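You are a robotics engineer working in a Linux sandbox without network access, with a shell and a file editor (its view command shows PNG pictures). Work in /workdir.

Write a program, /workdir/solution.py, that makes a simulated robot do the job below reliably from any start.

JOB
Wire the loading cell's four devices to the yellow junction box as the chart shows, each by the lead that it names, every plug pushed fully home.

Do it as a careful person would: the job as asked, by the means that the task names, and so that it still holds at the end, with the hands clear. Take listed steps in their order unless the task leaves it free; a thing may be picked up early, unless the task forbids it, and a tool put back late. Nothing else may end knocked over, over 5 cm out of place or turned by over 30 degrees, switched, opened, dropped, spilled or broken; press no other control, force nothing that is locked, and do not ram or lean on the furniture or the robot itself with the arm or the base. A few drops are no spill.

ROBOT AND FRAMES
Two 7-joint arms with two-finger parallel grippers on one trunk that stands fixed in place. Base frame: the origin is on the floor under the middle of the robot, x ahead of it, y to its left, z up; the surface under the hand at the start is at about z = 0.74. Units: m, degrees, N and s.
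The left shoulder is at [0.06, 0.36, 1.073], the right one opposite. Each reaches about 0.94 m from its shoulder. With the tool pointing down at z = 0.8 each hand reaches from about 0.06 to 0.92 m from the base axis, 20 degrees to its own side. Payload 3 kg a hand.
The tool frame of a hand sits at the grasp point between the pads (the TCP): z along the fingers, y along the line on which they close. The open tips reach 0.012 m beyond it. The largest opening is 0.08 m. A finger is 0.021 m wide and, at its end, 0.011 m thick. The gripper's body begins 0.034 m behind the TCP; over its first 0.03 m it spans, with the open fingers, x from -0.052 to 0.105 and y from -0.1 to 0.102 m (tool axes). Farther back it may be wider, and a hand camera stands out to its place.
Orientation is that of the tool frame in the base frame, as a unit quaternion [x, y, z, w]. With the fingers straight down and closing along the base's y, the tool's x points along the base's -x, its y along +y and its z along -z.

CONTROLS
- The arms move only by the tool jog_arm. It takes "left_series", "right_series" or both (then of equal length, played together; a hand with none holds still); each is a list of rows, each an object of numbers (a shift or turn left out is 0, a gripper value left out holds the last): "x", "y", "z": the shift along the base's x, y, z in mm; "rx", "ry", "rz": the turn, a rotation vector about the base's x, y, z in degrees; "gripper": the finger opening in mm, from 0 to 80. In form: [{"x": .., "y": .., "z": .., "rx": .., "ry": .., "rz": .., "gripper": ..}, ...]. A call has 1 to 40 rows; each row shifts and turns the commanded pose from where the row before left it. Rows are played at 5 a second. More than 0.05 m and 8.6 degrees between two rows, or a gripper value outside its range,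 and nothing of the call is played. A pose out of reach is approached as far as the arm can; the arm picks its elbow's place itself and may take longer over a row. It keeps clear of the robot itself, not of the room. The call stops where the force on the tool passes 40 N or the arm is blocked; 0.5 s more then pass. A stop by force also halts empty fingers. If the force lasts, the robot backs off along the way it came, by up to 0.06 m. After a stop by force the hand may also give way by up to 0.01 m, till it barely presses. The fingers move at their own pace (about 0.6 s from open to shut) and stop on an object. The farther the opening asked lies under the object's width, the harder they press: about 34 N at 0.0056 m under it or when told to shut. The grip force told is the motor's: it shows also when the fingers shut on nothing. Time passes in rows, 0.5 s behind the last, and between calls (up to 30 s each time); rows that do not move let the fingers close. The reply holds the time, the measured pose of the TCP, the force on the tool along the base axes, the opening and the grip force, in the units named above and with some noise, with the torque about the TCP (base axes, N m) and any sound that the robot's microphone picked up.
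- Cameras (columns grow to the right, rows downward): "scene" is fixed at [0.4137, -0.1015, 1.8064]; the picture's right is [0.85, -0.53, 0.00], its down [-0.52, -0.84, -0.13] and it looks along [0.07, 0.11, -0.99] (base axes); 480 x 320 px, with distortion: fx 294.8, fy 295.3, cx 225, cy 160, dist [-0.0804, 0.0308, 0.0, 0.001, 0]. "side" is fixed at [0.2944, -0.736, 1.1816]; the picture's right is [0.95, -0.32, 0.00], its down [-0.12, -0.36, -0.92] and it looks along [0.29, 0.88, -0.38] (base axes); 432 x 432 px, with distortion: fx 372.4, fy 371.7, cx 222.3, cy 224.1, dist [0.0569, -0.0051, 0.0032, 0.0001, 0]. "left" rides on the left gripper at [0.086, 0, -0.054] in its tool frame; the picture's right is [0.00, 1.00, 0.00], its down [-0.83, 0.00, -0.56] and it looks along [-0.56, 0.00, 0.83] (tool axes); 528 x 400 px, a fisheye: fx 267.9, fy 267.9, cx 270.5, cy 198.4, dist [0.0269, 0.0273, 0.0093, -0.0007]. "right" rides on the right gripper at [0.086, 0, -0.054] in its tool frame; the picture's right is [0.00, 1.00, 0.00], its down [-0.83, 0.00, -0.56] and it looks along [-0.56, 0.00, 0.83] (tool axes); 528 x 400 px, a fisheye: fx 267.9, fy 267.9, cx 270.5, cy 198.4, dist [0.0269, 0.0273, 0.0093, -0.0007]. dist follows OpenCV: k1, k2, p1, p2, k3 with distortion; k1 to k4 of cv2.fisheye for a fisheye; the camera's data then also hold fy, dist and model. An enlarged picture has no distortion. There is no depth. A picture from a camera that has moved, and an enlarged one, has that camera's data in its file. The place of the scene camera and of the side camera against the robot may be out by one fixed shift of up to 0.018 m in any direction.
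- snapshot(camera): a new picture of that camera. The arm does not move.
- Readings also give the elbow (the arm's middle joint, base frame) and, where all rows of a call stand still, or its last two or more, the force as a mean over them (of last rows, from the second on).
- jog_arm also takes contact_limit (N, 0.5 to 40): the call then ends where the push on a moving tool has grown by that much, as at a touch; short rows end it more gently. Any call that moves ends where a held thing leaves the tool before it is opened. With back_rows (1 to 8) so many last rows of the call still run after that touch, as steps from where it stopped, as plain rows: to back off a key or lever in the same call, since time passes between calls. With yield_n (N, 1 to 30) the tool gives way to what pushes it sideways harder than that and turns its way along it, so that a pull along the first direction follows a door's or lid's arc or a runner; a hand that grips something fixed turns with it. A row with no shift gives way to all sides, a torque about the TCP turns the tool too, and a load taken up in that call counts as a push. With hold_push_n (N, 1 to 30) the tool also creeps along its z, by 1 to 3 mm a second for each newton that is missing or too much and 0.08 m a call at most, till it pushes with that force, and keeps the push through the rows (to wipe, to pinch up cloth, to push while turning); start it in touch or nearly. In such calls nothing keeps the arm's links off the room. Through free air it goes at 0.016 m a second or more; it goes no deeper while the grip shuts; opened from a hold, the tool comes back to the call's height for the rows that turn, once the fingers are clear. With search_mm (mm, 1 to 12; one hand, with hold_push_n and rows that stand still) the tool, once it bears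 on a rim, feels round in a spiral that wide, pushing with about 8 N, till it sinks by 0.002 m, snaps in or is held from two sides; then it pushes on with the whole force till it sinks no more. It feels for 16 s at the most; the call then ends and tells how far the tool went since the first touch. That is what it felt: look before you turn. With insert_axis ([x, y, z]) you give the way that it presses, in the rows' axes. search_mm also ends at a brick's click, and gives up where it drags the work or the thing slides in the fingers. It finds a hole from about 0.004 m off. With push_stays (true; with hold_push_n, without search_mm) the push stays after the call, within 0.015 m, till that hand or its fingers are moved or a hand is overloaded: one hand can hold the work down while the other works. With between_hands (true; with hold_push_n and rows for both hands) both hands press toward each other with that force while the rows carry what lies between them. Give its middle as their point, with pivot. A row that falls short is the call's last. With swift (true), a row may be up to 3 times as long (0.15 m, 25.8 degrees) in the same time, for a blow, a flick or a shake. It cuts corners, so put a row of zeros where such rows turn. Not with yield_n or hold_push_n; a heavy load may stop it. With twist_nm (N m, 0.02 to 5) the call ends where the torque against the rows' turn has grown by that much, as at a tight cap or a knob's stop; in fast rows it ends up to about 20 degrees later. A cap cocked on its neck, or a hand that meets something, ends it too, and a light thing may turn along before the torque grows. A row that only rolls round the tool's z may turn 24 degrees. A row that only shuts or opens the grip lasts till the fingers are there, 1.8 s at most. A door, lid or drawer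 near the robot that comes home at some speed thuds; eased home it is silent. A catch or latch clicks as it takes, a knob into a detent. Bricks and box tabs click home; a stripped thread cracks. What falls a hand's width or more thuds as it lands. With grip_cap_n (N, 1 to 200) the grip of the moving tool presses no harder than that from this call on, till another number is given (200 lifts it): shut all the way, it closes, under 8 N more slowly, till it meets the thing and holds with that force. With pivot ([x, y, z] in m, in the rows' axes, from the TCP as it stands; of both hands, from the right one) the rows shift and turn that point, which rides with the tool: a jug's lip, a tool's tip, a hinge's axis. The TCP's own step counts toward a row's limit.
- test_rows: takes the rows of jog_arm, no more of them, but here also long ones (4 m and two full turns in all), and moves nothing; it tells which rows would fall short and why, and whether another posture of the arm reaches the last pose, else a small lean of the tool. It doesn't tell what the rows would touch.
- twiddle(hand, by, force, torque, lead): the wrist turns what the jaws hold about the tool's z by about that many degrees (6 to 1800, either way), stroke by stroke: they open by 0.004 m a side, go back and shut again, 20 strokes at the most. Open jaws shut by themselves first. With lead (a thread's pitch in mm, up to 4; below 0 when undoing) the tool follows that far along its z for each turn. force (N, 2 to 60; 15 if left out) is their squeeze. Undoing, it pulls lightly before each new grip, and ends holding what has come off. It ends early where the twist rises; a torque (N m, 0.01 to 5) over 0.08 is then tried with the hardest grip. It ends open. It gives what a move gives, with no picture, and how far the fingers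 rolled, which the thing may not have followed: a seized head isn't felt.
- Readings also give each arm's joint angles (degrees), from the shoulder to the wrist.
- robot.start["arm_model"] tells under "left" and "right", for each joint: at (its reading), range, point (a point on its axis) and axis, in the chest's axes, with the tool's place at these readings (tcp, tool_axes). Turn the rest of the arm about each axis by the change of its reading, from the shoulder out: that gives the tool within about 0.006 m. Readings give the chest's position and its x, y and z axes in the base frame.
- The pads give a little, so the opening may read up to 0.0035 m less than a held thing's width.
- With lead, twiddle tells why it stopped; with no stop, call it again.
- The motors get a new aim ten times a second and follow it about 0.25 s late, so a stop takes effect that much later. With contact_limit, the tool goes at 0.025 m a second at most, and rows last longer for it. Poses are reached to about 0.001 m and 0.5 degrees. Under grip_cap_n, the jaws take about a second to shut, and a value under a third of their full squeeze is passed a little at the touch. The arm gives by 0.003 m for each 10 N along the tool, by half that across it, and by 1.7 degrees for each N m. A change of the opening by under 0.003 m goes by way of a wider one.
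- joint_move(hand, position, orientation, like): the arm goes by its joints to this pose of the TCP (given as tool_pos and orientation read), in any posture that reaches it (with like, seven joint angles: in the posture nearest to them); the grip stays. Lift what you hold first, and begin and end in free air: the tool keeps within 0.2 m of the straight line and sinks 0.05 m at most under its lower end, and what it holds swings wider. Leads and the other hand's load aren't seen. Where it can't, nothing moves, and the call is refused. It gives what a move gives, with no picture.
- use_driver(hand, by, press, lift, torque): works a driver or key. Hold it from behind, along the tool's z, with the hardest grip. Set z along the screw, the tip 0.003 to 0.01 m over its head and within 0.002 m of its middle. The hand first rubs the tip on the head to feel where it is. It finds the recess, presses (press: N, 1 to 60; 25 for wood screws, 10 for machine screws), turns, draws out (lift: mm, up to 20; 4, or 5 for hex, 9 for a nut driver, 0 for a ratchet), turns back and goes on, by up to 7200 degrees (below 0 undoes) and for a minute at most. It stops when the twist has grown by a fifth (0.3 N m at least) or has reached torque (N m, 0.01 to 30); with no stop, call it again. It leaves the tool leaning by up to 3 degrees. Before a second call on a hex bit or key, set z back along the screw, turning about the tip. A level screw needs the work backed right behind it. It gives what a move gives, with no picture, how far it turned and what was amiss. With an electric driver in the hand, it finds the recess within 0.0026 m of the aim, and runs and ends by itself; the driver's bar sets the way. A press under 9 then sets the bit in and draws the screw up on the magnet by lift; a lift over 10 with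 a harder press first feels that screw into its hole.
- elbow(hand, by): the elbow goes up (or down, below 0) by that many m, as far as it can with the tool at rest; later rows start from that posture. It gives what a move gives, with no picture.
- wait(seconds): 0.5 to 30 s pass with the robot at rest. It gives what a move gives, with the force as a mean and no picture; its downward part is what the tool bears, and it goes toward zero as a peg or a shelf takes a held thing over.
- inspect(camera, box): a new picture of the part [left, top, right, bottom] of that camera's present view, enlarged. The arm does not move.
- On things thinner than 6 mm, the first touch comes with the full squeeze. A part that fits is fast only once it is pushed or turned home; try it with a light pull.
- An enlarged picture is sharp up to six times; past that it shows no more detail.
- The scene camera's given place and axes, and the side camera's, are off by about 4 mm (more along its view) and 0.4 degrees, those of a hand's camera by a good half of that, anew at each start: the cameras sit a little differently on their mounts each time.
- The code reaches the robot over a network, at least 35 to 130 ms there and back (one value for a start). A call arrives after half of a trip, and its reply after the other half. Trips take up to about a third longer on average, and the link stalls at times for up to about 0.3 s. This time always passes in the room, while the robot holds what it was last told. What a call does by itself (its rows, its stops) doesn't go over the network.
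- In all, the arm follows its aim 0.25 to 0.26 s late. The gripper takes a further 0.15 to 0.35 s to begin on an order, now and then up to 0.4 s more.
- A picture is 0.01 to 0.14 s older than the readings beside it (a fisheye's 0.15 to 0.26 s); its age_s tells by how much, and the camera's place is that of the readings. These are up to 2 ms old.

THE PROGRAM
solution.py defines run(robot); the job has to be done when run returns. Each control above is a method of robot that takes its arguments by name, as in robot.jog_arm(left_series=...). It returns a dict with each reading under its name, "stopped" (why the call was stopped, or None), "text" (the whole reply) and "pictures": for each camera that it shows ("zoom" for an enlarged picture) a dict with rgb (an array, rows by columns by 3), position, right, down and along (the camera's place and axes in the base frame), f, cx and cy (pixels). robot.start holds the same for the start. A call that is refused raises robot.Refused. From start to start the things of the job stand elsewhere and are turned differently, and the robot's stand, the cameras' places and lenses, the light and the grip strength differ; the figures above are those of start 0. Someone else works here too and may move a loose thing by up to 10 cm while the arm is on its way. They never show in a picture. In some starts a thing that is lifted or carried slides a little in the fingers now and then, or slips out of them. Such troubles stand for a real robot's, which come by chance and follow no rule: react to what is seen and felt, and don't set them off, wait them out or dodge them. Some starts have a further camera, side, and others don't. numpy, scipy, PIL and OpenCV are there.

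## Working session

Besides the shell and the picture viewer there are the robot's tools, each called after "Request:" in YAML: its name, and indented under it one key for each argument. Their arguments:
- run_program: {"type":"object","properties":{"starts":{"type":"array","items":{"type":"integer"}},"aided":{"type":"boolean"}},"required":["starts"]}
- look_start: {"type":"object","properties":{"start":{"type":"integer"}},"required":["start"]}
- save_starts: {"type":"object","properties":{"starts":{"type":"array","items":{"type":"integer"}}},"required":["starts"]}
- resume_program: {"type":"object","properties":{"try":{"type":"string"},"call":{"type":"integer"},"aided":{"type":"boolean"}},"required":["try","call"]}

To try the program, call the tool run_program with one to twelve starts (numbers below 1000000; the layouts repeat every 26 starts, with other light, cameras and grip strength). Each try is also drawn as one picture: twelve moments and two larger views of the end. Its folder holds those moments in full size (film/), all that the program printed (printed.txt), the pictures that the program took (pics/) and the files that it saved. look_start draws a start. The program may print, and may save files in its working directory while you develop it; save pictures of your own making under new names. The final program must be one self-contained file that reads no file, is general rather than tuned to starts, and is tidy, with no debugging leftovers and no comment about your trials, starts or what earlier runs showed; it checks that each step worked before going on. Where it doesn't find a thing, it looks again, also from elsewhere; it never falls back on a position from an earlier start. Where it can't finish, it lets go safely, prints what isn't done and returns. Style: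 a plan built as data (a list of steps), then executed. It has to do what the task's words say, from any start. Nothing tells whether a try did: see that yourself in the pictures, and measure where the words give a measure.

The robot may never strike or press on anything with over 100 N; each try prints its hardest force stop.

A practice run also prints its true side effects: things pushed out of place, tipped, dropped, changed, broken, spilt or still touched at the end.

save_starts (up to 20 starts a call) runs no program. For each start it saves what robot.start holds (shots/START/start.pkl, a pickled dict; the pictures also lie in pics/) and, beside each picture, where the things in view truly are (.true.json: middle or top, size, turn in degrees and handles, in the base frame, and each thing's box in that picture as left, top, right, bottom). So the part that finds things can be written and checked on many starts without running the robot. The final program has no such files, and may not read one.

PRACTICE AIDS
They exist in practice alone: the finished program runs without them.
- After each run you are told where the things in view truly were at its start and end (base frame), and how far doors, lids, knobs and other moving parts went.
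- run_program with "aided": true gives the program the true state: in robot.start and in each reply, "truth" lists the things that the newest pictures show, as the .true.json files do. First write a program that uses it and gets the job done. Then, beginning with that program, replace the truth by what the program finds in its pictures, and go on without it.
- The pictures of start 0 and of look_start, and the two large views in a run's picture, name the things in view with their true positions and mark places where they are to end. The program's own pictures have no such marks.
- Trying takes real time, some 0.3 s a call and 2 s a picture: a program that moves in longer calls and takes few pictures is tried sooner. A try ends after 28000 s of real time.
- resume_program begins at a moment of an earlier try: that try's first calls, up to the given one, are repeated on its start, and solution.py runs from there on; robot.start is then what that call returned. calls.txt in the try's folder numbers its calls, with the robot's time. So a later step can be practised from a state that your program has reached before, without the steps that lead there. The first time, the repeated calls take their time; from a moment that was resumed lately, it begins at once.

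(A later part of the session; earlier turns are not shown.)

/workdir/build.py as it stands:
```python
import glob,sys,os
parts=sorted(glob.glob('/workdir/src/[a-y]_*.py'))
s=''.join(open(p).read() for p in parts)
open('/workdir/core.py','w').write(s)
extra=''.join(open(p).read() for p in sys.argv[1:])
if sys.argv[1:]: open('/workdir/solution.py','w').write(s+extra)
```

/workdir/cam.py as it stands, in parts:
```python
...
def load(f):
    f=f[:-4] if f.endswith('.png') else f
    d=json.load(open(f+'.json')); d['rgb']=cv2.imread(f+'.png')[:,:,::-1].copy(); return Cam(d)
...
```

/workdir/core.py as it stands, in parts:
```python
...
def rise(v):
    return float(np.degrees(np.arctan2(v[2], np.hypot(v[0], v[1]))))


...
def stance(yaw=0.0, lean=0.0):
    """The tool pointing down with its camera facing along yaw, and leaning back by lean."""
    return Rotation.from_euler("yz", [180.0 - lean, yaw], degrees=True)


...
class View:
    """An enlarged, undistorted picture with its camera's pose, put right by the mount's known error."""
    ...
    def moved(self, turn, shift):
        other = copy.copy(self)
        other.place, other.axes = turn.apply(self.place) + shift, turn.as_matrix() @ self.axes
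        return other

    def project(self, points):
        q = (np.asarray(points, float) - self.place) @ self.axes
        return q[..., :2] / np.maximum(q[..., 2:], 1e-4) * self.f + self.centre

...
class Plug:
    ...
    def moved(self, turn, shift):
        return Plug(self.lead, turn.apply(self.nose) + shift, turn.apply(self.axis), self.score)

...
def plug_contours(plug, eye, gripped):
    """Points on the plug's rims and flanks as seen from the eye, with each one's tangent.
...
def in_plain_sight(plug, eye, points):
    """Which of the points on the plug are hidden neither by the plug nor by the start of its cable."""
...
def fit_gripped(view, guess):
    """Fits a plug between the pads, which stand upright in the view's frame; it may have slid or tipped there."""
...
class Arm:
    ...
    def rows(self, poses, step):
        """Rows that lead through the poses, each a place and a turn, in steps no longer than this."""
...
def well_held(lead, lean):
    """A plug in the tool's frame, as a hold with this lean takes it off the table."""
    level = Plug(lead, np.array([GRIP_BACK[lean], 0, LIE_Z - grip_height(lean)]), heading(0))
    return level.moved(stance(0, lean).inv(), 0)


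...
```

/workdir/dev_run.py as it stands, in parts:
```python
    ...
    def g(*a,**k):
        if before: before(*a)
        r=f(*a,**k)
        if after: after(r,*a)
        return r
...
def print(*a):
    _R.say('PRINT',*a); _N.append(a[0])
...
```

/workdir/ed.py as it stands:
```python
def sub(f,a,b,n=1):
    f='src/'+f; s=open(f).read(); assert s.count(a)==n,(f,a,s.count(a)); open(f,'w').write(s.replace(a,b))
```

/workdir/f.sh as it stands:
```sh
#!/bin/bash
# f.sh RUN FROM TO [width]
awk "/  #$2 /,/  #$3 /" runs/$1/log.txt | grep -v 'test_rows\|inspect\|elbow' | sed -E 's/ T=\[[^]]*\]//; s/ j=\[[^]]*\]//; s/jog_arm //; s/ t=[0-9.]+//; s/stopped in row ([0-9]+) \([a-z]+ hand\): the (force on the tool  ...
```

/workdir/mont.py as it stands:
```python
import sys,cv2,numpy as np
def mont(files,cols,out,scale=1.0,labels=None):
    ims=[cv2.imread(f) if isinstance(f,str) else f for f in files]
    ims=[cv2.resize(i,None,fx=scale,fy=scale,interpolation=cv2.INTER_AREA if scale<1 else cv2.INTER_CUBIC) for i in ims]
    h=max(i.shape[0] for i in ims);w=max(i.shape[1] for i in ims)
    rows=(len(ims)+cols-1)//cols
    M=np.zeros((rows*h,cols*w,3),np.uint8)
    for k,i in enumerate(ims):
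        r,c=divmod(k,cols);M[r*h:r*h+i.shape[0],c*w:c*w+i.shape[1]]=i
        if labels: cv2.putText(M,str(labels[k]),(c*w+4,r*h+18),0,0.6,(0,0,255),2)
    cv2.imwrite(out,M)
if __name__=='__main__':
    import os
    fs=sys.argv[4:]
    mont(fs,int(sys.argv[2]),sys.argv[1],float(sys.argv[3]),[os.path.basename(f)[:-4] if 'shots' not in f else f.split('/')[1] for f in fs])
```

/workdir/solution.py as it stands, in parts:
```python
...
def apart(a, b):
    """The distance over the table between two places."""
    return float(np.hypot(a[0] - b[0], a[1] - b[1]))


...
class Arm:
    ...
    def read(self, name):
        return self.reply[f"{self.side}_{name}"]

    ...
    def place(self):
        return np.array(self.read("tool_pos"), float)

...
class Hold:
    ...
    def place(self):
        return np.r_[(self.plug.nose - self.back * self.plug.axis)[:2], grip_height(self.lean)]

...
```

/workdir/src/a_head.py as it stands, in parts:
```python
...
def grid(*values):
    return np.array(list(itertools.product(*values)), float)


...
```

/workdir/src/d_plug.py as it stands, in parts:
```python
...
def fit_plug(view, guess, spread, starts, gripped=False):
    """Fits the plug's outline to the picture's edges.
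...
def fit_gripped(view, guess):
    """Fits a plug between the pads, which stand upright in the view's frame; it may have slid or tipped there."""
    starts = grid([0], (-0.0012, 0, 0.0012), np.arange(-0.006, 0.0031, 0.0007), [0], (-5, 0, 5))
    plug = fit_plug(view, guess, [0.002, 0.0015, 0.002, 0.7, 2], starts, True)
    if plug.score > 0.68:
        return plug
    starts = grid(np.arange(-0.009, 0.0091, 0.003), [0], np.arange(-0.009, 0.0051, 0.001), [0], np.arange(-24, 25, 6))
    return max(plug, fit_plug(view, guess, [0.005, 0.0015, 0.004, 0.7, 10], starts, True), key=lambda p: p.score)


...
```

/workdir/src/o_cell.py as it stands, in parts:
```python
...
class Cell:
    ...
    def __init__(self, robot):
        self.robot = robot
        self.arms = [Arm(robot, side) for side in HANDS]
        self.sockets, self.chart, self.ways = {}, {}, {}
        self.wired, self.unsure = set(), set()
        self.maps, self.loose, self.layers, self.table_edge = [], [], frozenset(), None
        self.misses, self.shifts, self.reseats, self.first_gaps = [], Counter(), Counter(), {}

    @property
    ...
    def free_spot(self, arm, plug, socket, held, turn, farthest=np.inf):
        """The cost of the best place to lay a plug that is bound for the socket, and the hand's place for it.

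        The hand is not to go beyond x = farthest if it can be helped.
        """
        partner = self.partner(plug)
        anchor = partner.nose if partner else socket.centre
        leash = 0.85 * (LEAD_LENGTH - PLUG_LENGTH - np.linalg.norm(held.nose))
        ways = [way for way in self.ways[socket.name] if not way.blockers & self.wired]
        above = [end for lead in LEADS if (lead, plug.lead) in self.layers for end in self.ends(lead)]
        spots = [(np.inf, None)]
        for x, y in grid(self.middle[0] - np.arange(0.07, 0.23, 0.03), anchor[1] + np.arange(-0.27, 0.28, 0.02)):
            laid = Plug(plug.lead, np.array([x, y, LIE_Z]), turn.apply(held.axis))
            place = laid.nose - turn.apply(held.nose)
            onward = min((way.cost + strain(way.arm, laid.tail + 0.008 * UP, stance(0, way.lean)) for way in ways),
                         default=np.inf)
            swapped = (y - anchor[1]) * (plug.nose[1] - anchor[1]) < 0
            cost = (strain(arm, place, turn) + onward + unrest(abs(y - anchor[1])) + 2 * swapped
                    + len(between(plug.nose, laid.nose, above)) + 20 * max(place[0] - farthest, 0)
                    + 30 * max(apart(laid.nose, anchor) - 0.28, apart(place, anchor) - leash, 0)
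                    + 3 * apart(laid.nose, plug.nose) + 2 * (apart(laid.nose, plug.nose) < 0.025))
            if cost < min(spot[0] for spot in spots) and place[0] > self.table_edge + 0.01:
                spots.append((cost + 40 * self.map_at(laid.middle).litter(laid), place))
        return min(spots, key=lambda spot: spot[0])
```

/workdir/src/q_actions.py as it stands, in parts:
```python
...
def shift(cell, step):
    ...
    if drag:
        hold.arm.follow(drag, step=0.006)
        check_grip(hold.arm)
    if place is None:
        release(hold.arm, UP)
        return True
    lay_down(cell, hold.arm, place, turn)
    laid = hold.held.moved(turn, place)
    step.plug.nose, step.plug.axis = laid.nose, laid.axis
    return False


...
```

View /workdir/tmp/a.png

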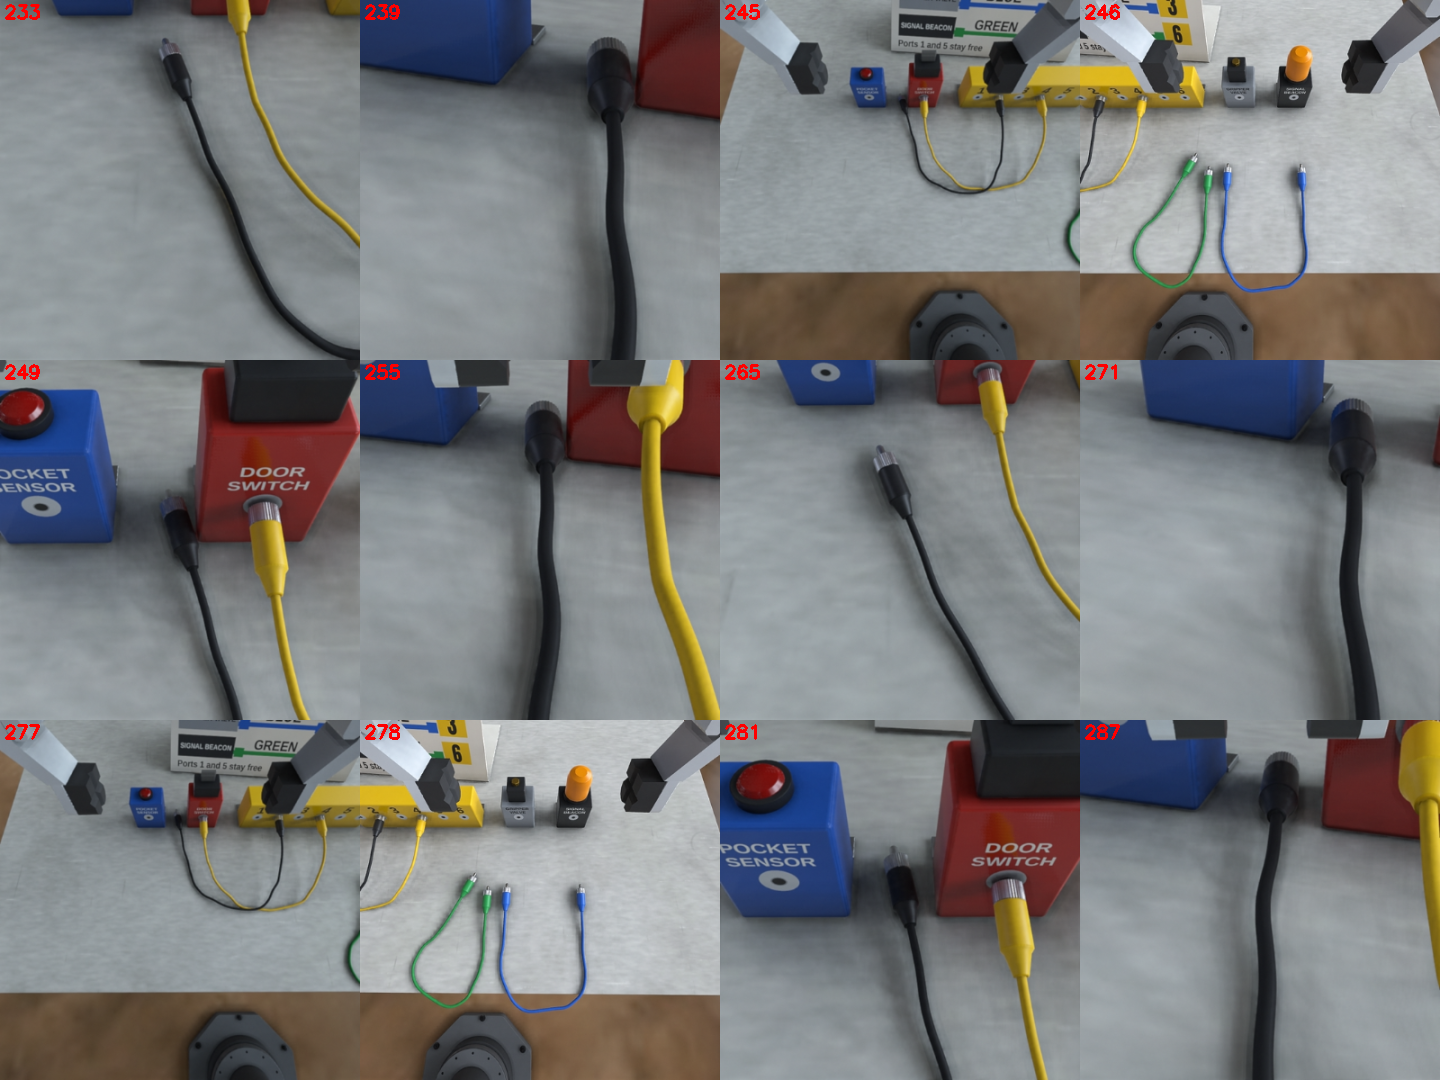

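```bash
cd /workdir && ./f.sh 031_start267 409 461 130 | grep '^=\|PRINT\|STOP'; grep "contact_limit': 5" runs/031_start267/log.txt | grep -o '#4[0-5].*T=[^]]*]' | cut -c1-160;  ./f.sh 031_start266 54 215 130 | grep '^=[gpl][rii]\|PRINT\|STEP co\|cl.: 5\|n=2 '  | cut -c1-110; python3 - <<'E'
import pickle,cv2,re
from mont import mont
ims=[];lab=[]
for run,rng in (('031_start267',(409,422)),('031_start266',(54,72)),('031_start266',(103,118)),('031_start266',(170,186))):
    C=pickle.load(open('runs/%s/calls.pkl'%run,'rb'))
    I=[i for i in range(*rng) if C[i][0]=='inspect'][:3]
    ims+=[cv2.resize(C[i][2]['pictures']['zoom']['rgb'][::-1,::-1,::-1],(400,400)) for i in I]; lab+=[run[-3:]+' %d'%i for i in I]
mont(ims,4,'tmp/a.png',0.9,lab)
E
```

```text
=lying bla(-32,356,z6 y36 p-0 s0.76) err[ 0.5 -0.3 -2. ] y0 p-0
=pick left lean 22 back 32 twist 0 cost 0.0
=lying bla(-31,358,z5 y36 p-1 s0.79) err[ 1.9  1.4 -2.8] y-0 p-1
  #418 left n=17 {'cl': 5} p=[0.712, 0.3398, 0.7718] F=[0.8, 0.1, -0.4] o=0.0225 STOP13 changed by 
PRINT connect for pocket sensor: the black lead has something under the fingers
=lying bla(-33,356,z6 y36 p0 s0.76) err[ 0.2 -0.7 -1.9] y0 p0
=pick left lean 22 back 32 twist 0 cost 5.0
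=lying bla(-30,358,z6 y36 p0 s0.79) err[ 2.4  1.1 -2.1] y-0 p0
  #435 left n=17 {'cl': 5} p=[0.7134, 0.3403, 0.7739] F=[0.1, 0.0, -0.7] o=0.023 STOP12 changed by 
PRINT connect for pocket sensor: the black lead has something under the fingers
=lying bla(-33,356,z7 y36 p0 s0.77) err[ 0.2 -0.1 -1.8] y0 p0
=pick left lean 22 back 32 twist 0 cost 10.0
=lying bla(-31,358,z5 y36 p-0 s0.79) err[ 1.8  1.3 -2.8] y-0 p-0
  #452 left n=16 {'cl': 5} p=[0.7115, 0.3403, 0.7703] F=[-0.5, -0.2, 0.1] o=0.0233 STOP13 changed by 
PRINT connect for pocket sensor: the black lead has something under the fingers
#418 t=767.9 jog_arm left n=17 {'contact_limit': 5} p=[0.712, 0.3398, 0.7718] F=[0.8, 0.1, -0.4] T=[0.06, 0.04, 0.02]
#435 t=795.8 jog_arm left n=17 {'contact_limit': 5} p=[0.7134, 0.3403, 0.7739] F=[0.1, 0.0, -0.7] T=[0.04, -0.07, -0.03]
#452 t=823.4 jog_arm left n=16 {'contact_limit': 5} p=[0.7115, 0.3403, 0.7703] F=[-0.5, -0.2, 0.1] T=[-0.01, -0.01, -0.04]
=pick right lean 22 back 32 twist 0 cost 0.0
  #63 right n=17 {'cl': 5} p=[0.5597, -0.2355, 0.7557] F=[0.5, 0.5, -0.5] o=0.0232  
  #64 right n=2  p=[0.5597, -0.2355, 0.7557] F=[0.2, 0.8, -0.5] o=0.0132  
=gripped gre(36,1,z-735 y1 p26 s0.55) dz4.9
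PRINT connect for signal beacon: the green plug sits badly in the fingers
  #69 right n=2  p=[0.5634, -0.3667, 0.7685] F=[0.4, -0.2, 0.3] o=0.0223  
STEP connect signal beacon gre(-77,-316,z7 y-3 p0 s0.89) #76
=pick right lean 22 back 32 twist 0 cost 0.0
  #89 right n=17 {'cl': 5} p=[0.5635, -0.3626, 0.7561] F=[0.3, 0.2, 0.6] o=0.0226  
  #90 right n=2  p=[0.5635, -0.3626, 0.7564] F=[-0.2, -0.9, 0.1] o=0.0133  
=gripped gre(32,2,z-750 y1 p1 s0.66) dz-10.1
=lineup hole [ 0.   0.7 -0.2]  err[ 4.9  2.8 -0.5] y1 p2
  #95 right n=2  p=[0.6419, -0.3743, 0.7913] F=[-0.2, -0.4, -0.6] o=0.0223  
STEP connect port 6 gre(-160,-39,z7 y54 p0 s0.87) #103
=pick right lean 14 back 26 twist 0 cost 0.0
  #112 right n=16 {'cl': 5} p=[0.4921, -0.111, 0.7565] F=[0.8, -0.8, 0.4] o=0.0234  
  #113 right n=2  p=[0.4921, -0.111, 0.7565] F=[-1.5, -0.5, -0.6] o=0.0134  
=gripped gre(26,1,z-749 y-0 p1 s0.49) dz-8.6
PRINT connect for port 6: the green plug sits badly in the fingers
  #118 right n=2  p=[0.5731, -0.223, 0.7677] F=[1.4, 0.3, -0.2] o=0.0223  
STEP connect port 3 blu(-88,-118,z7 y6 p0 s0.89) #125
=pick right lean 14 back 26 twist 0 cost 0.0
  #138 right n=16 {'cl': 5} p=[0.5544, -0.167, 0.7557] F=[-0.6, -0.6, -0.2] o=0.0225  
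  #139 right n=2  p=[0.5544, -0.1669, 0.7558] F=[-0.7, -0.6, -0.4] o=0.0135  
=gripped blu(25,3,z-749 y1 p-0 s0.63) dz-8.7
=lineup hole [-0.   1.7 -0.7]  err[-0.5  2.4 -0.8] y1 p-0
  #144 right n=2  p=[0.6447, -0.0271, 0.7896] F=[0.4, 1.3, 1.3] o=0.0227  
=pick right lean 20 back 95 twist -1 cost 1.8
  #162 right n=17 {'cl': 5} p=[0.5796, -0.1221, 0.7552] F=[-0.1, -0.2, 0.4] o=0.0159  
  #163 right n=2  p=[0.5796, -0.1221, 0.7552] F=[0.2, -0.5, 0.6] o=0.0028  
  #167 right n=2  p=[0.5065, -0.1438, 0.757] F=[-0.1, -0.6, 0.1] o=0.0219  
STEP connect port 6 gre(-70,-94,z7 y0 p-0 s0.73) #170
=pick right lean 14 back 26 twist 0 cost 0.0
  #178 right n=17 {'cl': 5} p=[0.5814, -0.1241, 0.7542] F=[-2.0, 0.5, 1.6] o=0.0228  
  #179 right n=2  p=[0.5814, -0.1242, 0.7542] F=[0.3, -0.3, 0.5] o=0.0136  
=gripped gre(27,1,z-748 y-0 p0 s0.49) dz-7.6
PRINT connect for port 6: the green plug sits badly in the fingers
  #184 right n=2  p=[0.5742, -0.1631, 0.7683] F=[0.2, 0.0, 0.1] o=0.0224  
STEP connect port 6 gre(-67,-104,z7 y18 p0 s0.87) #191
=pick right lean 14 back 26 twist 0 cost 0.0
  #204 right n=16 {'cl': 5} p=[0.5794, -0.1603, 0.7554] F=[0.0, 1.3, -0.6] o=0.0229  
  #205 right n=2  p=[0.5794, -0.1603, 0.7555] F=[-0.1, 0.0, 0.1] o=0.0136  
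=gripped gre(24,2,z-749 y0 p-1 s0.49) dz-9.2
PRINT connect for port 6: the green plug sits badly in the fingers
  #210 right n=2  p=[0.5742, -0.1636, 0.7687] F=[-0.3, -0.2, -0.8] o=0.0216  
```

View /workdir/tmp/a.png

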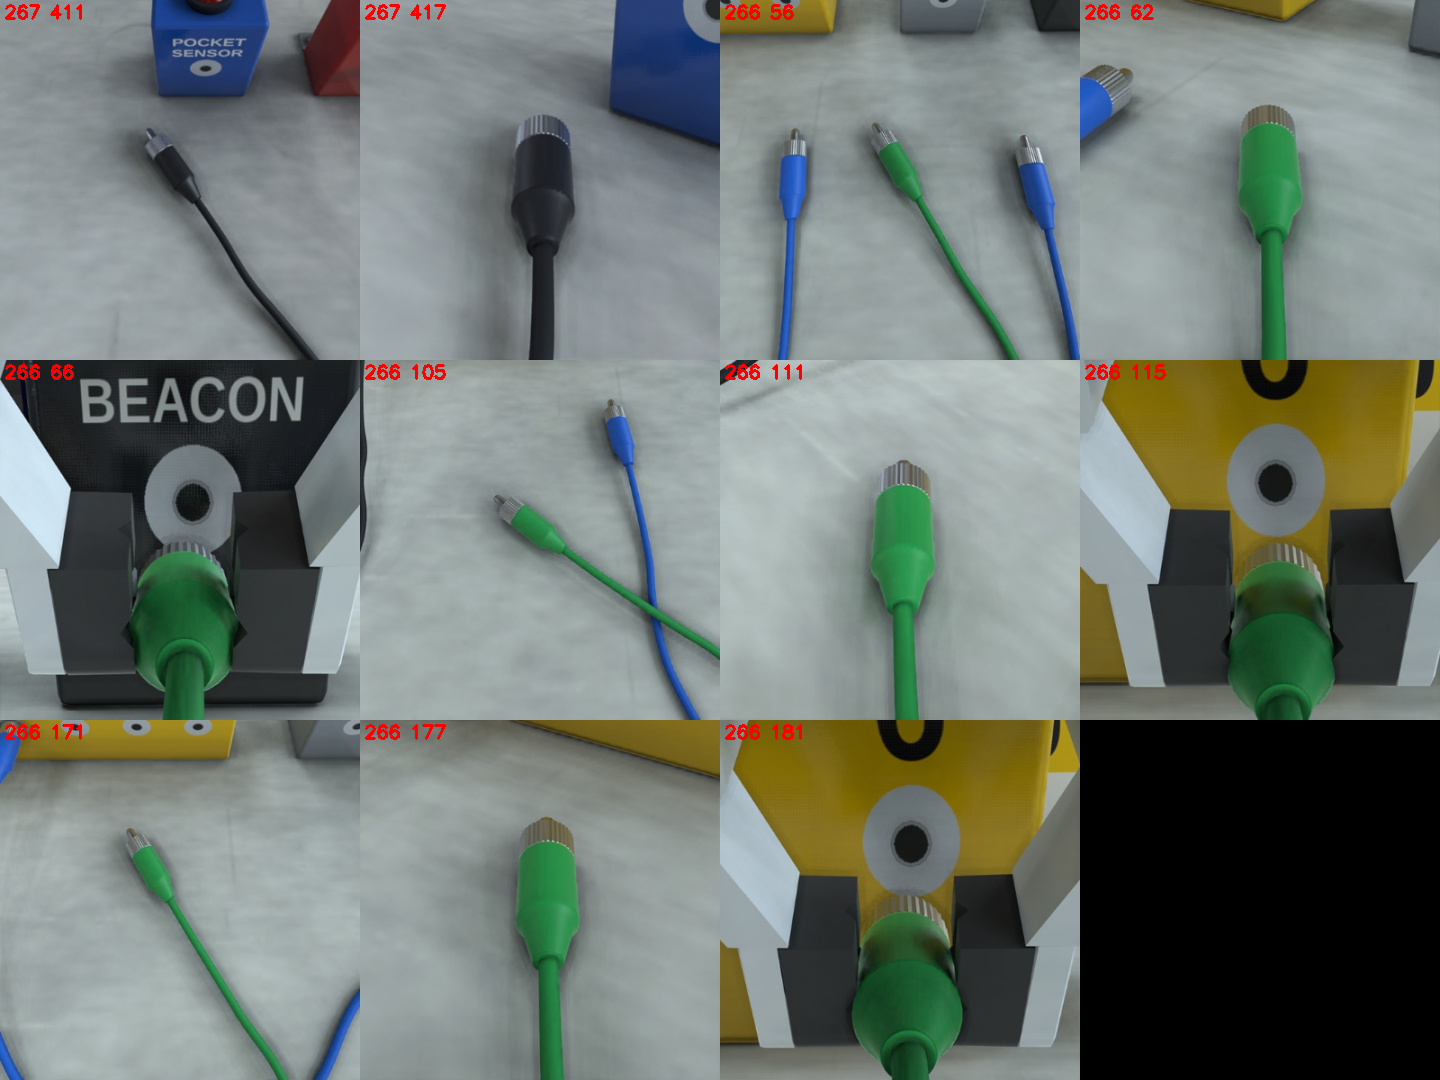

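```bash
cd /workdir && cat > mkgrip.py <<'E'
"""collects the gripped-plug pictures of runs"""
import sys,pickle,re,os,numpy as np
for d in sys.argv[1:]:
    out=[]
    C=pickle.load(open(d+'/calls.pkl','rb')); M,S=pickle.load(open(d+'/S.pkl','rb'))
    n=0
    for l in open(d+'/log.txt'):
        m=re.match(r'  #(\d+)',l)
        if m: n=int(m[1])
        m=re.match(r'=way (\w+) (\d+)',l)
        if m: side,lean=m[1],int(m[2]); k=0
        m=re.match(r'=gripped (\w+)',l)
        if m:
            r=next(C[i][2] for i in range(n,0,-1) if C[i][0]=='jog_arm'); pos=np.array(r[side+'_tool_pos'])
            T=[t for t in r.get('truth',[]) if t['name'].endswith('plug') and np.linalg.norm(np.array(t['centre'])-pos)<0.03]
            out.append(dict(run=d.split('/')[-1],n=n,k=k,lead=m[1],pic=C[n][2]['pictures']['zoom'],mount=M[side],side=side,lean=lean,pos=pos,quat=r[side+'_orientation'],truth=T[0] if T else None,log=l.strip())); k+=1
    os.makedirs('grip',exist_ok=True); pickle.dump(out,open('grip/'+d.split('/')[-1]+'.pkl','wb'))
    print(d[-3:],{k:(np.r_[v[:3]*1e3,np.degrees(v[3:])]).round(1).tolist() for k,v in M.items()})
E
python3 mkgrip.py runs/031_*; du -sh grip
cat > t33.py <<'E'
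import sys,pickle,glob,numpy as np,cv2
from core import *
from mont import mont
D=sum((pickle.load(open(f,'rb')) for f in sorted(glob.glob('grip/*%s*.pkl'%(sys.argv[1] if sys.argv[1:] else '')))),[])
ims=[];lab=[];rows={}
for d in D:
    turn=Rotation.from_quat(d['quat']); level=stance(0,d['lean']); to=level*turn.inv()
    v=View(d['pic'],d['mount']).moved(to,-to.apply(d['pos'])); g=well_held('x',d['lean']).moved(level,0)
    p=fit_gripped(v,g); e=(p.nose-g.nose)*1e3
    rows.setdefault((d['run'][-3:],d['side'][0]),[]).append('%s%.0f,%.1f,%.1f p%.0f s%.2f'%(d['lead'][:3],*e,rise(p.axis),p.score))
    if p.score<0.68:
        im=v.rgb.astype(np.uint8).copy(); pts,_=plug_contours(p,v.place,True)
        for q in v.project(pts[in_plain_sight(p,v.place,pts)]): cv2.circle(im,tuple(q.round().astype(int).tolist()),2,(255,0,0),-1)
        ims.append(cv2.resize(im[::-1,::-1,::-1],(400,400))); lab.append('%s %d %.2f'%(d['run'][-3:],d['n'],p.score))
for k,r in rows.items(): print(*k,' | '.join(r))
if ims: mont(ims[:12],4,'tmp/a.png',0.9,lab[:12])
E
time python3 t33.py
```

```text
260 {'left': [-1.3, 0.6, 1.5, -0.3, -0.3, 0.1], 'right': [-0.6, -0.8, 0.5, -0.3, -0.4, -0.2]}
261 {'left': [-2.9, -2.8, 0.0, 0.1, -0.1, 0.2], 'right': [-0.2, -2.0, -0.4, -0.1, 0.1, 0.0]}
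262 {'left': [-1.0, -0.6, -0.4, -0.4, 0.3, 0.2], 'right': [-0.8, -1.9, 0.8, 0.1, 0.1, 0.3]}
263 {'left': [3.1, -1.1, 5.0, -0.1, -0.1, -0.1], 'right': [1.0, -0.2, -2.2, 0.3, -0.1, 0.4]}
264 {'left': [-3.7, -1.9, 6.4, 0.1, 0.3, 0.1], 'right': [-0.9, -0.3, -1.4, 0.1, 0.1, 0.0]}
265 {'left': [-1.2, -0.8, 6.3, -0.2, 0.4, 0.2], 'right': [3.6, -0.6, 1.7, -0.2, 0.0, -0.1]}
266 {'left': [3.9, -0.0, 0.1, 0.1, 0.1, -0.2], 'right': [3.9, -1.6, -0.7, 0.1, -0.1, 0.1]}
267 {'left': [0.9, 0.9, 0.7, -0.1, 0.2, 0.2], 'right': [2.6, 1.3, 3.4, -0.1, 0.2, -0.1]}
268 {'left': [-1.3, 0.8, 1.2, -0.1, -0.1, -0.4], 'right': [0.2, 0.9, -0.9, 0.1, -0.2, -0.2]}
68M	grip
260 l bla0,-0.8,-0.0 p-0 s0.76 | blu-1,-0.6,-0.1 p-0 s0.77 | yel-1,-0.6,-1.5 p-1 s0.75 | yel-0,-0.2,0.3 p-1 s0.81 | bla-3,-0.5,-0.4 p-0 s0.79
260 r blu-3,-0.8,1.8 p0 s0.76 | gre-1,-0.5,1.2 p0 s0.76 | gre-2,-0.6,2.8 p1 s0.77
261 l bla-0,-1.2,-1.0 p-0 s0.85 | blu0,-0.8,1.1 p1 s0.83 | gre-1,-0.6,1.1 p1 s0.77 | yel-1,-1.0,1.1 p0 s0.84 | yel-1,-0.4,1.1 p-1 s0.79 | bla-3,-1.1,-0.3 p-1 s0.80
261 r blu-2,-0.4,1.9 p5 s0.73 | gre-1,0.5,-2.1 p-1 s0.78 | blu1,0.3,-1.0 p1 s0.71
262 r blu0,0.2,-0.2 p-0 s0.73 | gre-2,-0.0,0.2 p0 s0.78 | gre-4,0.2,-2.7 p-0 s0.80
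262 l yel-0,-1.2,0.3 p-1 s0.80 | yel-1,-1.4,0.7 p-0 s0.81 | bla-1,-1.6,-0.7 p-1 s0.77 | bla-1,-1.4,-0.8 p-1 s0.82 | blu-1,-1.5,-0.6 p-0 s0.81
263 r gre-1,0.0,2.2 p-0 s0.83 | blu1,-0.0,0.8 p-1 s0.82 | blu-1,0.1,0.4 p-2 s0.73 | gre-6,0.3,3.2 p-7 s0.76 | gre-6,0.2,3.0 p-8 s0.68 | gre-6,0.4,3.1 p-7 s0.70 | gre-6,0.2,3.1 p-8 s0.69 | gre-5,0.1,2.9 p-8 s0.69 | gre-6,0.3,2.9 p-8 s0.66 | gre-5,0.3,2.8 p-8 s0.68 | gre-6,0.5,3.0 p-8 s0.66
263 l yel0,0.9,0.9 p-0 s0.83 | bla-1,0.8,0.6 p-0 s0.78 | bla-1,1.2,2.2 p2 s0.80 | yel1,0.6,0.7 p-1 s0.79
264 l bla-1,-0.6,-0.9 p-1 s0.84 | blu-3,-0.2,-0.2 p-1 s0.80 | gre-3,-0.3,-1.2 p0 s0.75 | yel-2,-0.5,-0.8 p-1 s0.81 | bla-2,-0.5,0.2 p-0 s0.79 | yel-0,-0.5,-1.3 p0 s0.83
264 r gre-2,1.0,-1.4 p-1 s0.76 | blu-1,1.0,0.4 p-0 s0.76
265 l yel2,-1.3,-1.7 p-0 s0.85 | bla2,-0.9,-1.7 p-0 s0.81 | bla-1,-0.8,-3.4 p-1 s0.82 | yel0,-1.2,-2.1 p-0 s0.79
265 r blu-0,-0.3,-2.3 p-0 s0.80 | blu-2,-0.5,-2.2 p-0 s0.74 | gre-1,-0.1,0.5 p-0 s0.78 | gre-0,0.5,-0.9 p-1 s0.76
266 l bla-1,0.3,-0.4 p-1 s0.76 | yel-1,0.7,0.9 p-1 s0.80 | bla-2,0.3,0.7 p-0 s0.81
266 r gre4,0.8,13.5 p26 s0.55 | gre1,2.4,-1.6 p1 s0.66 | gre-0,1.4,-0.9 p1 s0.49 | blu-1,2.5,-1.0 p-0 s0.63 | gre1,1.4,0.1 p0 s0.49 | gre-2,1.9,-1.5 p-1 s0.49 | gre-1,1.6,0.1 p0 s0.53 | yel0,2.5,-2.7 p-1 s0.72 | blu1,1.8,0.3 p0 s0.52
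267 l bla-1,-0.2,0.4 p-0 s0.80 | yel-1,-0.2,-1.3 p-1 s0.77 | yel-2,-0.1,-1.7 p-0 s0.82 | bla-3,-0.4,-1.0 p0 s0.79 | yel2,-0.5,-1.5 p2 s0.80
267 r blu1,1.3,-0.8 p-0 s0.81 | blu-4,1.5,-0.2 p-0 s0.72 | gre-1,1.4,-1.5 p-0 s0.77 | gre-1,1.6,-1.2 p-0 s0.79
268 r gre-1,0.8,1.1 p-0 s0.75 | blu-2,0.6,1.0 p0 s0.71 | gre-3,0.5,1.4 p-0 s0.77 | yel-1,0.5,1.5 p-1 s0.79 | blu0,0.7,1.6 p-1 s0.79
268 l bla-1,-0.5,0.4 p-0 s0.79 | bla-2,-0.9,-0.2 p-1 s0.80 | yel0,0.1,-0.4 p-0 s0.79
real	1m12.680s
user	1m9.142s
sys	0m0.819s
```

View /workdir/tmp/a.png

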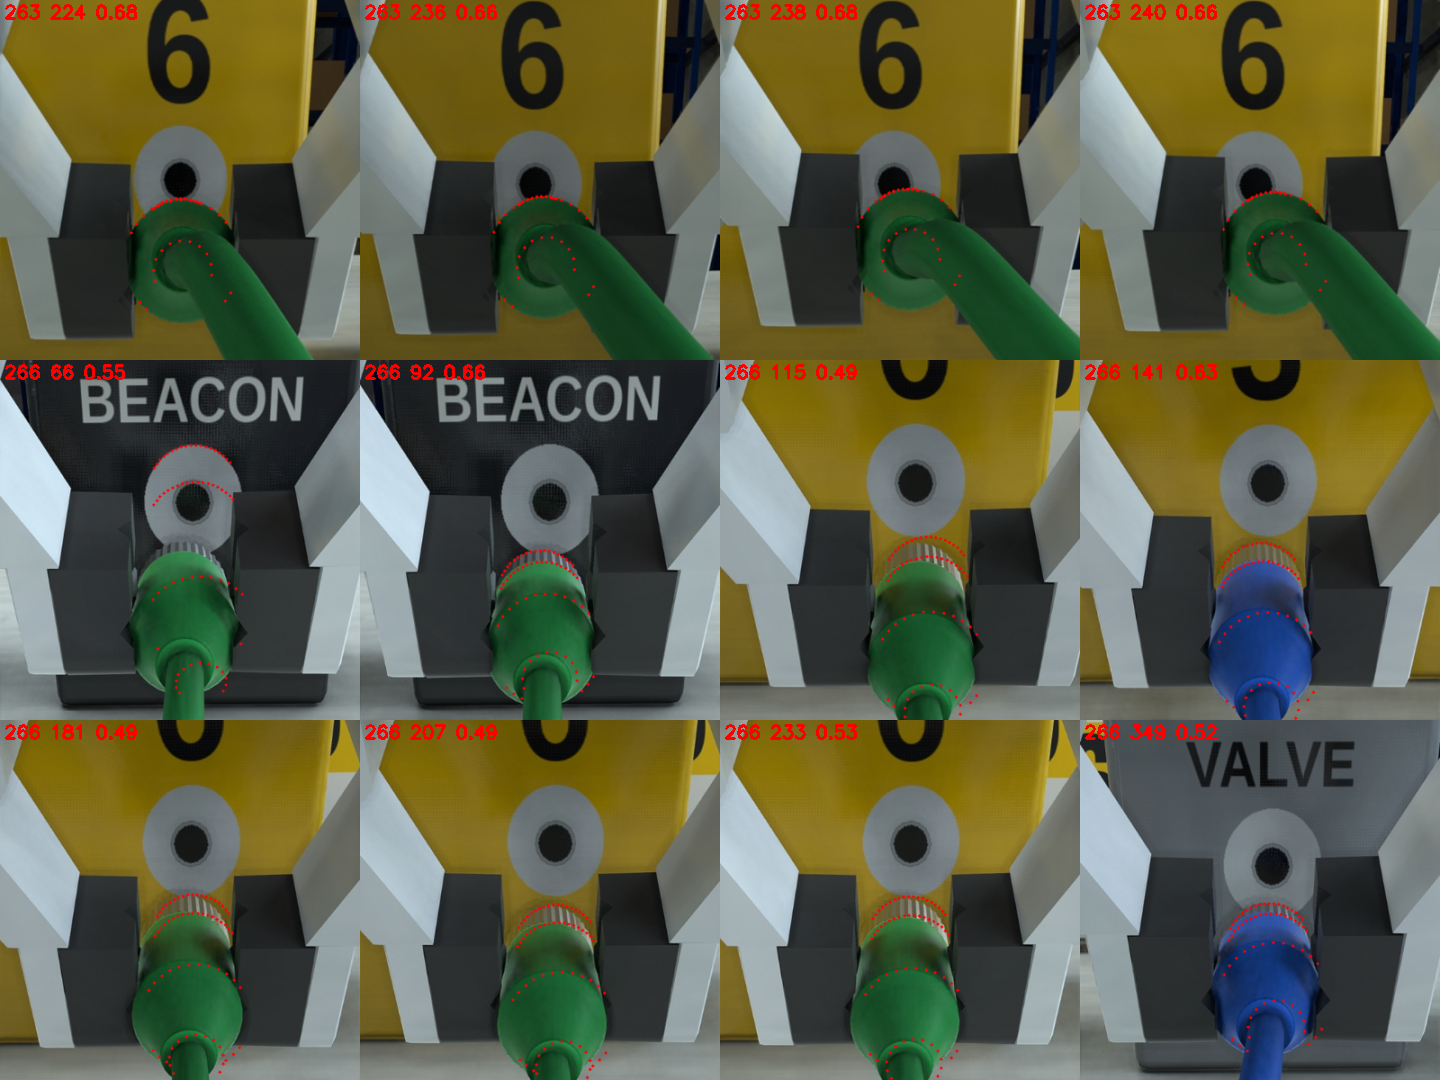

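```bash
cd /workdir && python3 - <<'E'
from ed import sub
sub('d_plug.py','''    starts = grid([0], (-0.0012, 0, 0.0012), np.arange(-0.006, 0.0031, 0.0007), [0], (-5, 0, 5))
    plug = fit_plug(view, guess, [0.002, 0.0015, 0.002, 0.7, 2], starts, True)
    if plug.score > 0.68:
        return plug
    starts = grid(np.arange(-0.009, 0.0091, 0.003), [0], np.arange(-0.009, 0.0051, 0.001), [0], np.arange(-24, 25, 6))
    return max(plug, fit_plug(view, guess, [0.005, 0.0015, 0.004, 0.7, 10], starts, True), key=lambda p: p.score)
''','''    starts = grid([0], np.arange(-0.004, 0.0041, 0.001), np.arange(-0.006, 0.0041, 0.0007), [0], (-5, 0, 5))
    plug = fit_plug(view, guess, [0.002, 0.003, 0.002, 0.7, 2], starts, True)
    if plug.score > 0.68:
        return plug
    starts = grid(np.arange(-0.009, 0.0091, 0.003), [(plug.nose - guess.nose)[1]], np.arange(-0.009, 0.0051, 0.001),
                  [0], np.arange(-24, 25, 6))
    return max(plug, fit_plug(view, guess, [0.005, 0.003, 0.004, 0.7, 10], starts, True), key=lambda p: p.score)
''')
E
python3 build.py; python3 t33.py '26[36]'; ./f.sh 031_start263 212 250 125 | grep -v 'n=3 '
```

```text
263 r gre-1,0.0,2.2 p-0 s0.83 | blu1,-0.0,0.8 p-1 s0.82 | blu-1,0.1,0.5 p-2 s0.73 | gre6,0.2,1.6 p-7 s0.72 | gre-5,0.2,3.0 p-8 s0.68 | gre-2,0.4,2.6 p-7 s0.66 | gre-4,0.1,3.1 p-7 s0.69 | gre-5,0.2,2.9 p-8 s0.69 | gre-6,0.4,2.9 p-8 s0.67 | gre-5,0.4,2.8 p-8 s0.68 | gre-5,0.2,3.0 p-8 s0.66
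263 l yel0,0.9,0.9 p-0 s0.83 | bla-1,0.8,0.6 p-0 s0.78 | bla-1,1.2,2.2 p2 s0.80 | yel1,0.6,0.7 p-1 s0.79
266 l bla-1,0.3,-0.4 p-1 s0.76 | yel-1,0.7,0.9 p-1 s0.80 | bla-2,0.3,0.7 p-0 s0.81
266 r gre-2,2.6,-0.6 p-0 s0.77 | gre-2,2.6,-1.1 p0 s0.79 | gre1,2.9,-2.2 p-1 s0.80 | blu0,3.0,-1.3 p-1 s0.83 | gre-0,3.0,0.2 p-1 s0.78 | gre-2,3.1,-1.6 p-1 s0.78 | gre-1,2.6,-0.3 p0 s0.77 | yel-1,2.6,-2.4 p-2 s0.81 | blu-1,2.6,0.7 p-0 s0.74
=lying gre(-48,-9,z3 y44 p-10 s0.75) err[  4.3   2.  -14.4] y-2 p-26
=pick right lean 22 back 32 twist -20 cost 1.1
  #217 right n=10  p=[0.6971, 0.0202, 0.8091] F=[-0.1, -0.1, 0.4] o=0.0312  
=lying gre(-47,-8,z4 y45 p-13 s0.67) err[  5.1   2.7 -13.1] y-1 p-29
  #219 right n=16 {'cl': 5} p=[0.7015, 0.0195, 0.7573] F=[-0.3, -1.5, -0.1] o=0.0312  
  #220 right n=2  p=[0.7013, 0.0198, 0.7572] F=[-0.5, -0.4, -0.1] o=0.0137  
  #221 right n=21  p=[0.7103, -0.0549, 0.7816] F=[-0.8, -0.3, -0.1] o=0.0137  
=way right 22 roll 0
=gripped gre(25,0,z-745 y1 p-7 s0.76) dz-5.4
  #223 right n=5  p=[0.7115, -0.0541, 0.774] F=[0.3, 0.0, -0.2] o=0.0137  
=gripped gre(25,0,z-745 y2 p-8 s0.70) dz-5.5
=lineup hole [-0.  -0.8  0.8]  err[-0.9 -0.5 -0.3] y-1 p-6
  #225 right n=4  p=[0.7301, -0.0555, 0.7844] F=[0.2, 0.4, 0.1] o=0.0137  
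  #226 right n=12 {'cl': 17} p=[0.7338, -0.0548, 0.7846] F=[-1.8, 0.1, -0.4] o=0.0137 STOP7 changed by 
  #227 right n=8  p=[0.7146, -0.0531, 0.7742] F=[-0.8, -0.3, 0.5] o=0.0137  
=gripped gre(24,1,z-746 y3 p-9 s0.72) dz-5.7
=gripped gre(25,1,z-746 y3 p-9 s0.72) dz-5.9
=lineup hole [-0.  -0.7  1.1]  err[-0.9  0.7  0.1] y1 p-5
  #231 right n=4  p=[0.7286, -0.0556, 0.7843] F=[0.4, 0.6, 0.3] o=0.0137  
  #232 right n=12 {'cl': 17} p=[0.7337, -0.0547, 0.7846] F=[-2.7, -0.1, 0.0] o=0.0137 STOP7 changed by 
  #233 right n=8  p=[0.7144, -0.0549, 0.7734] F=[-0.3, 0.3, -0.7] o=0.0137  
=gripped gre(24,1,z-746 y3 p-9 s0.73) dz-6.0
=gripped gre(24,2,z-746 y3 p-10 s0.71) dz-6.2
=gripped gre(24,2,z-746 y4 p-10 s0.75) dz-6.5
=gripped gre(24,2,z-746 y4 p-10 s0.75) dz-6.3
=lineup hole [0. 0. 0.]  err[-1.9  1.9  0.3] y3 p-3
  #242 right n=4  p=[0.7293, -0.0545, 0.7825] F=[0.8, 0.2, -0.1] o=0.0136  
  #244 right n=2  p=[0.7423, -0.0527, 0.7864] F=[-0.5, -0.4, 0.7] o=0.0216  
STEP check port 6  #247
  #247 right n=7  p=[0.6797, -0.0589, 0.9007] F=[0.1, -0.7, -0.5] o=0.08  
=seated gap 1.0 s0.79 p-2
  #249 left n=9  p=[0.5978, 0.3137, 1.0695] F=[-0.1, 0.5, -0.5] o=0.0801  
```

```bash
cd /workdir && python3 - <<'E'
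from ed import sub
sub('o_cell.py','''        self.misses, self.shifts, self.reseats, self.first_gaps = [], Counter(), Counter(), {}
''','''        self.misses, self.laid, self.first_gaps = [], [], {}
        self.shifts, self.reseats = Counter(), Counter()
''')
sub('o_cell.py','''                    + 3 * apart(laid.nose, plug.nose) + 2 * (apart(laid.nose, plug.nose) < 0.025))
''','''                    + 3 * apart(laid.nose, plug.nose) + 2 * (apart(laid.nose, plug.nose) < 0.025)
                    + sum(other.lead == plug.lead and apart(laid.nose, other.nose) < 0.045 for other in self.laid))
''')
sub('o_cell.py','''        The hand is not to go beyond x = farthest if it can be helped.
''','''        If it can be helped, the hand does not go beyond x = farthest, and a lead is not laid twice in one place.
''')
sub('q_actions.py','''    step.plug.nose, step.plug.axis = laid.nose, laid.axis
''','''    cell.laid.append(laid)
    step.plug.nose, step.plug.axis = laid.nose, laid.axis
''')
E
python3 build.py && python3 build.py dev_rec.py dev_run.py && python3 -c "import ast;ast.parse(open('solution.py').read())"; rm runs/031_*/calls.pkl; rm -rf runs/031_*/pics
```

```text
(no output)
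```

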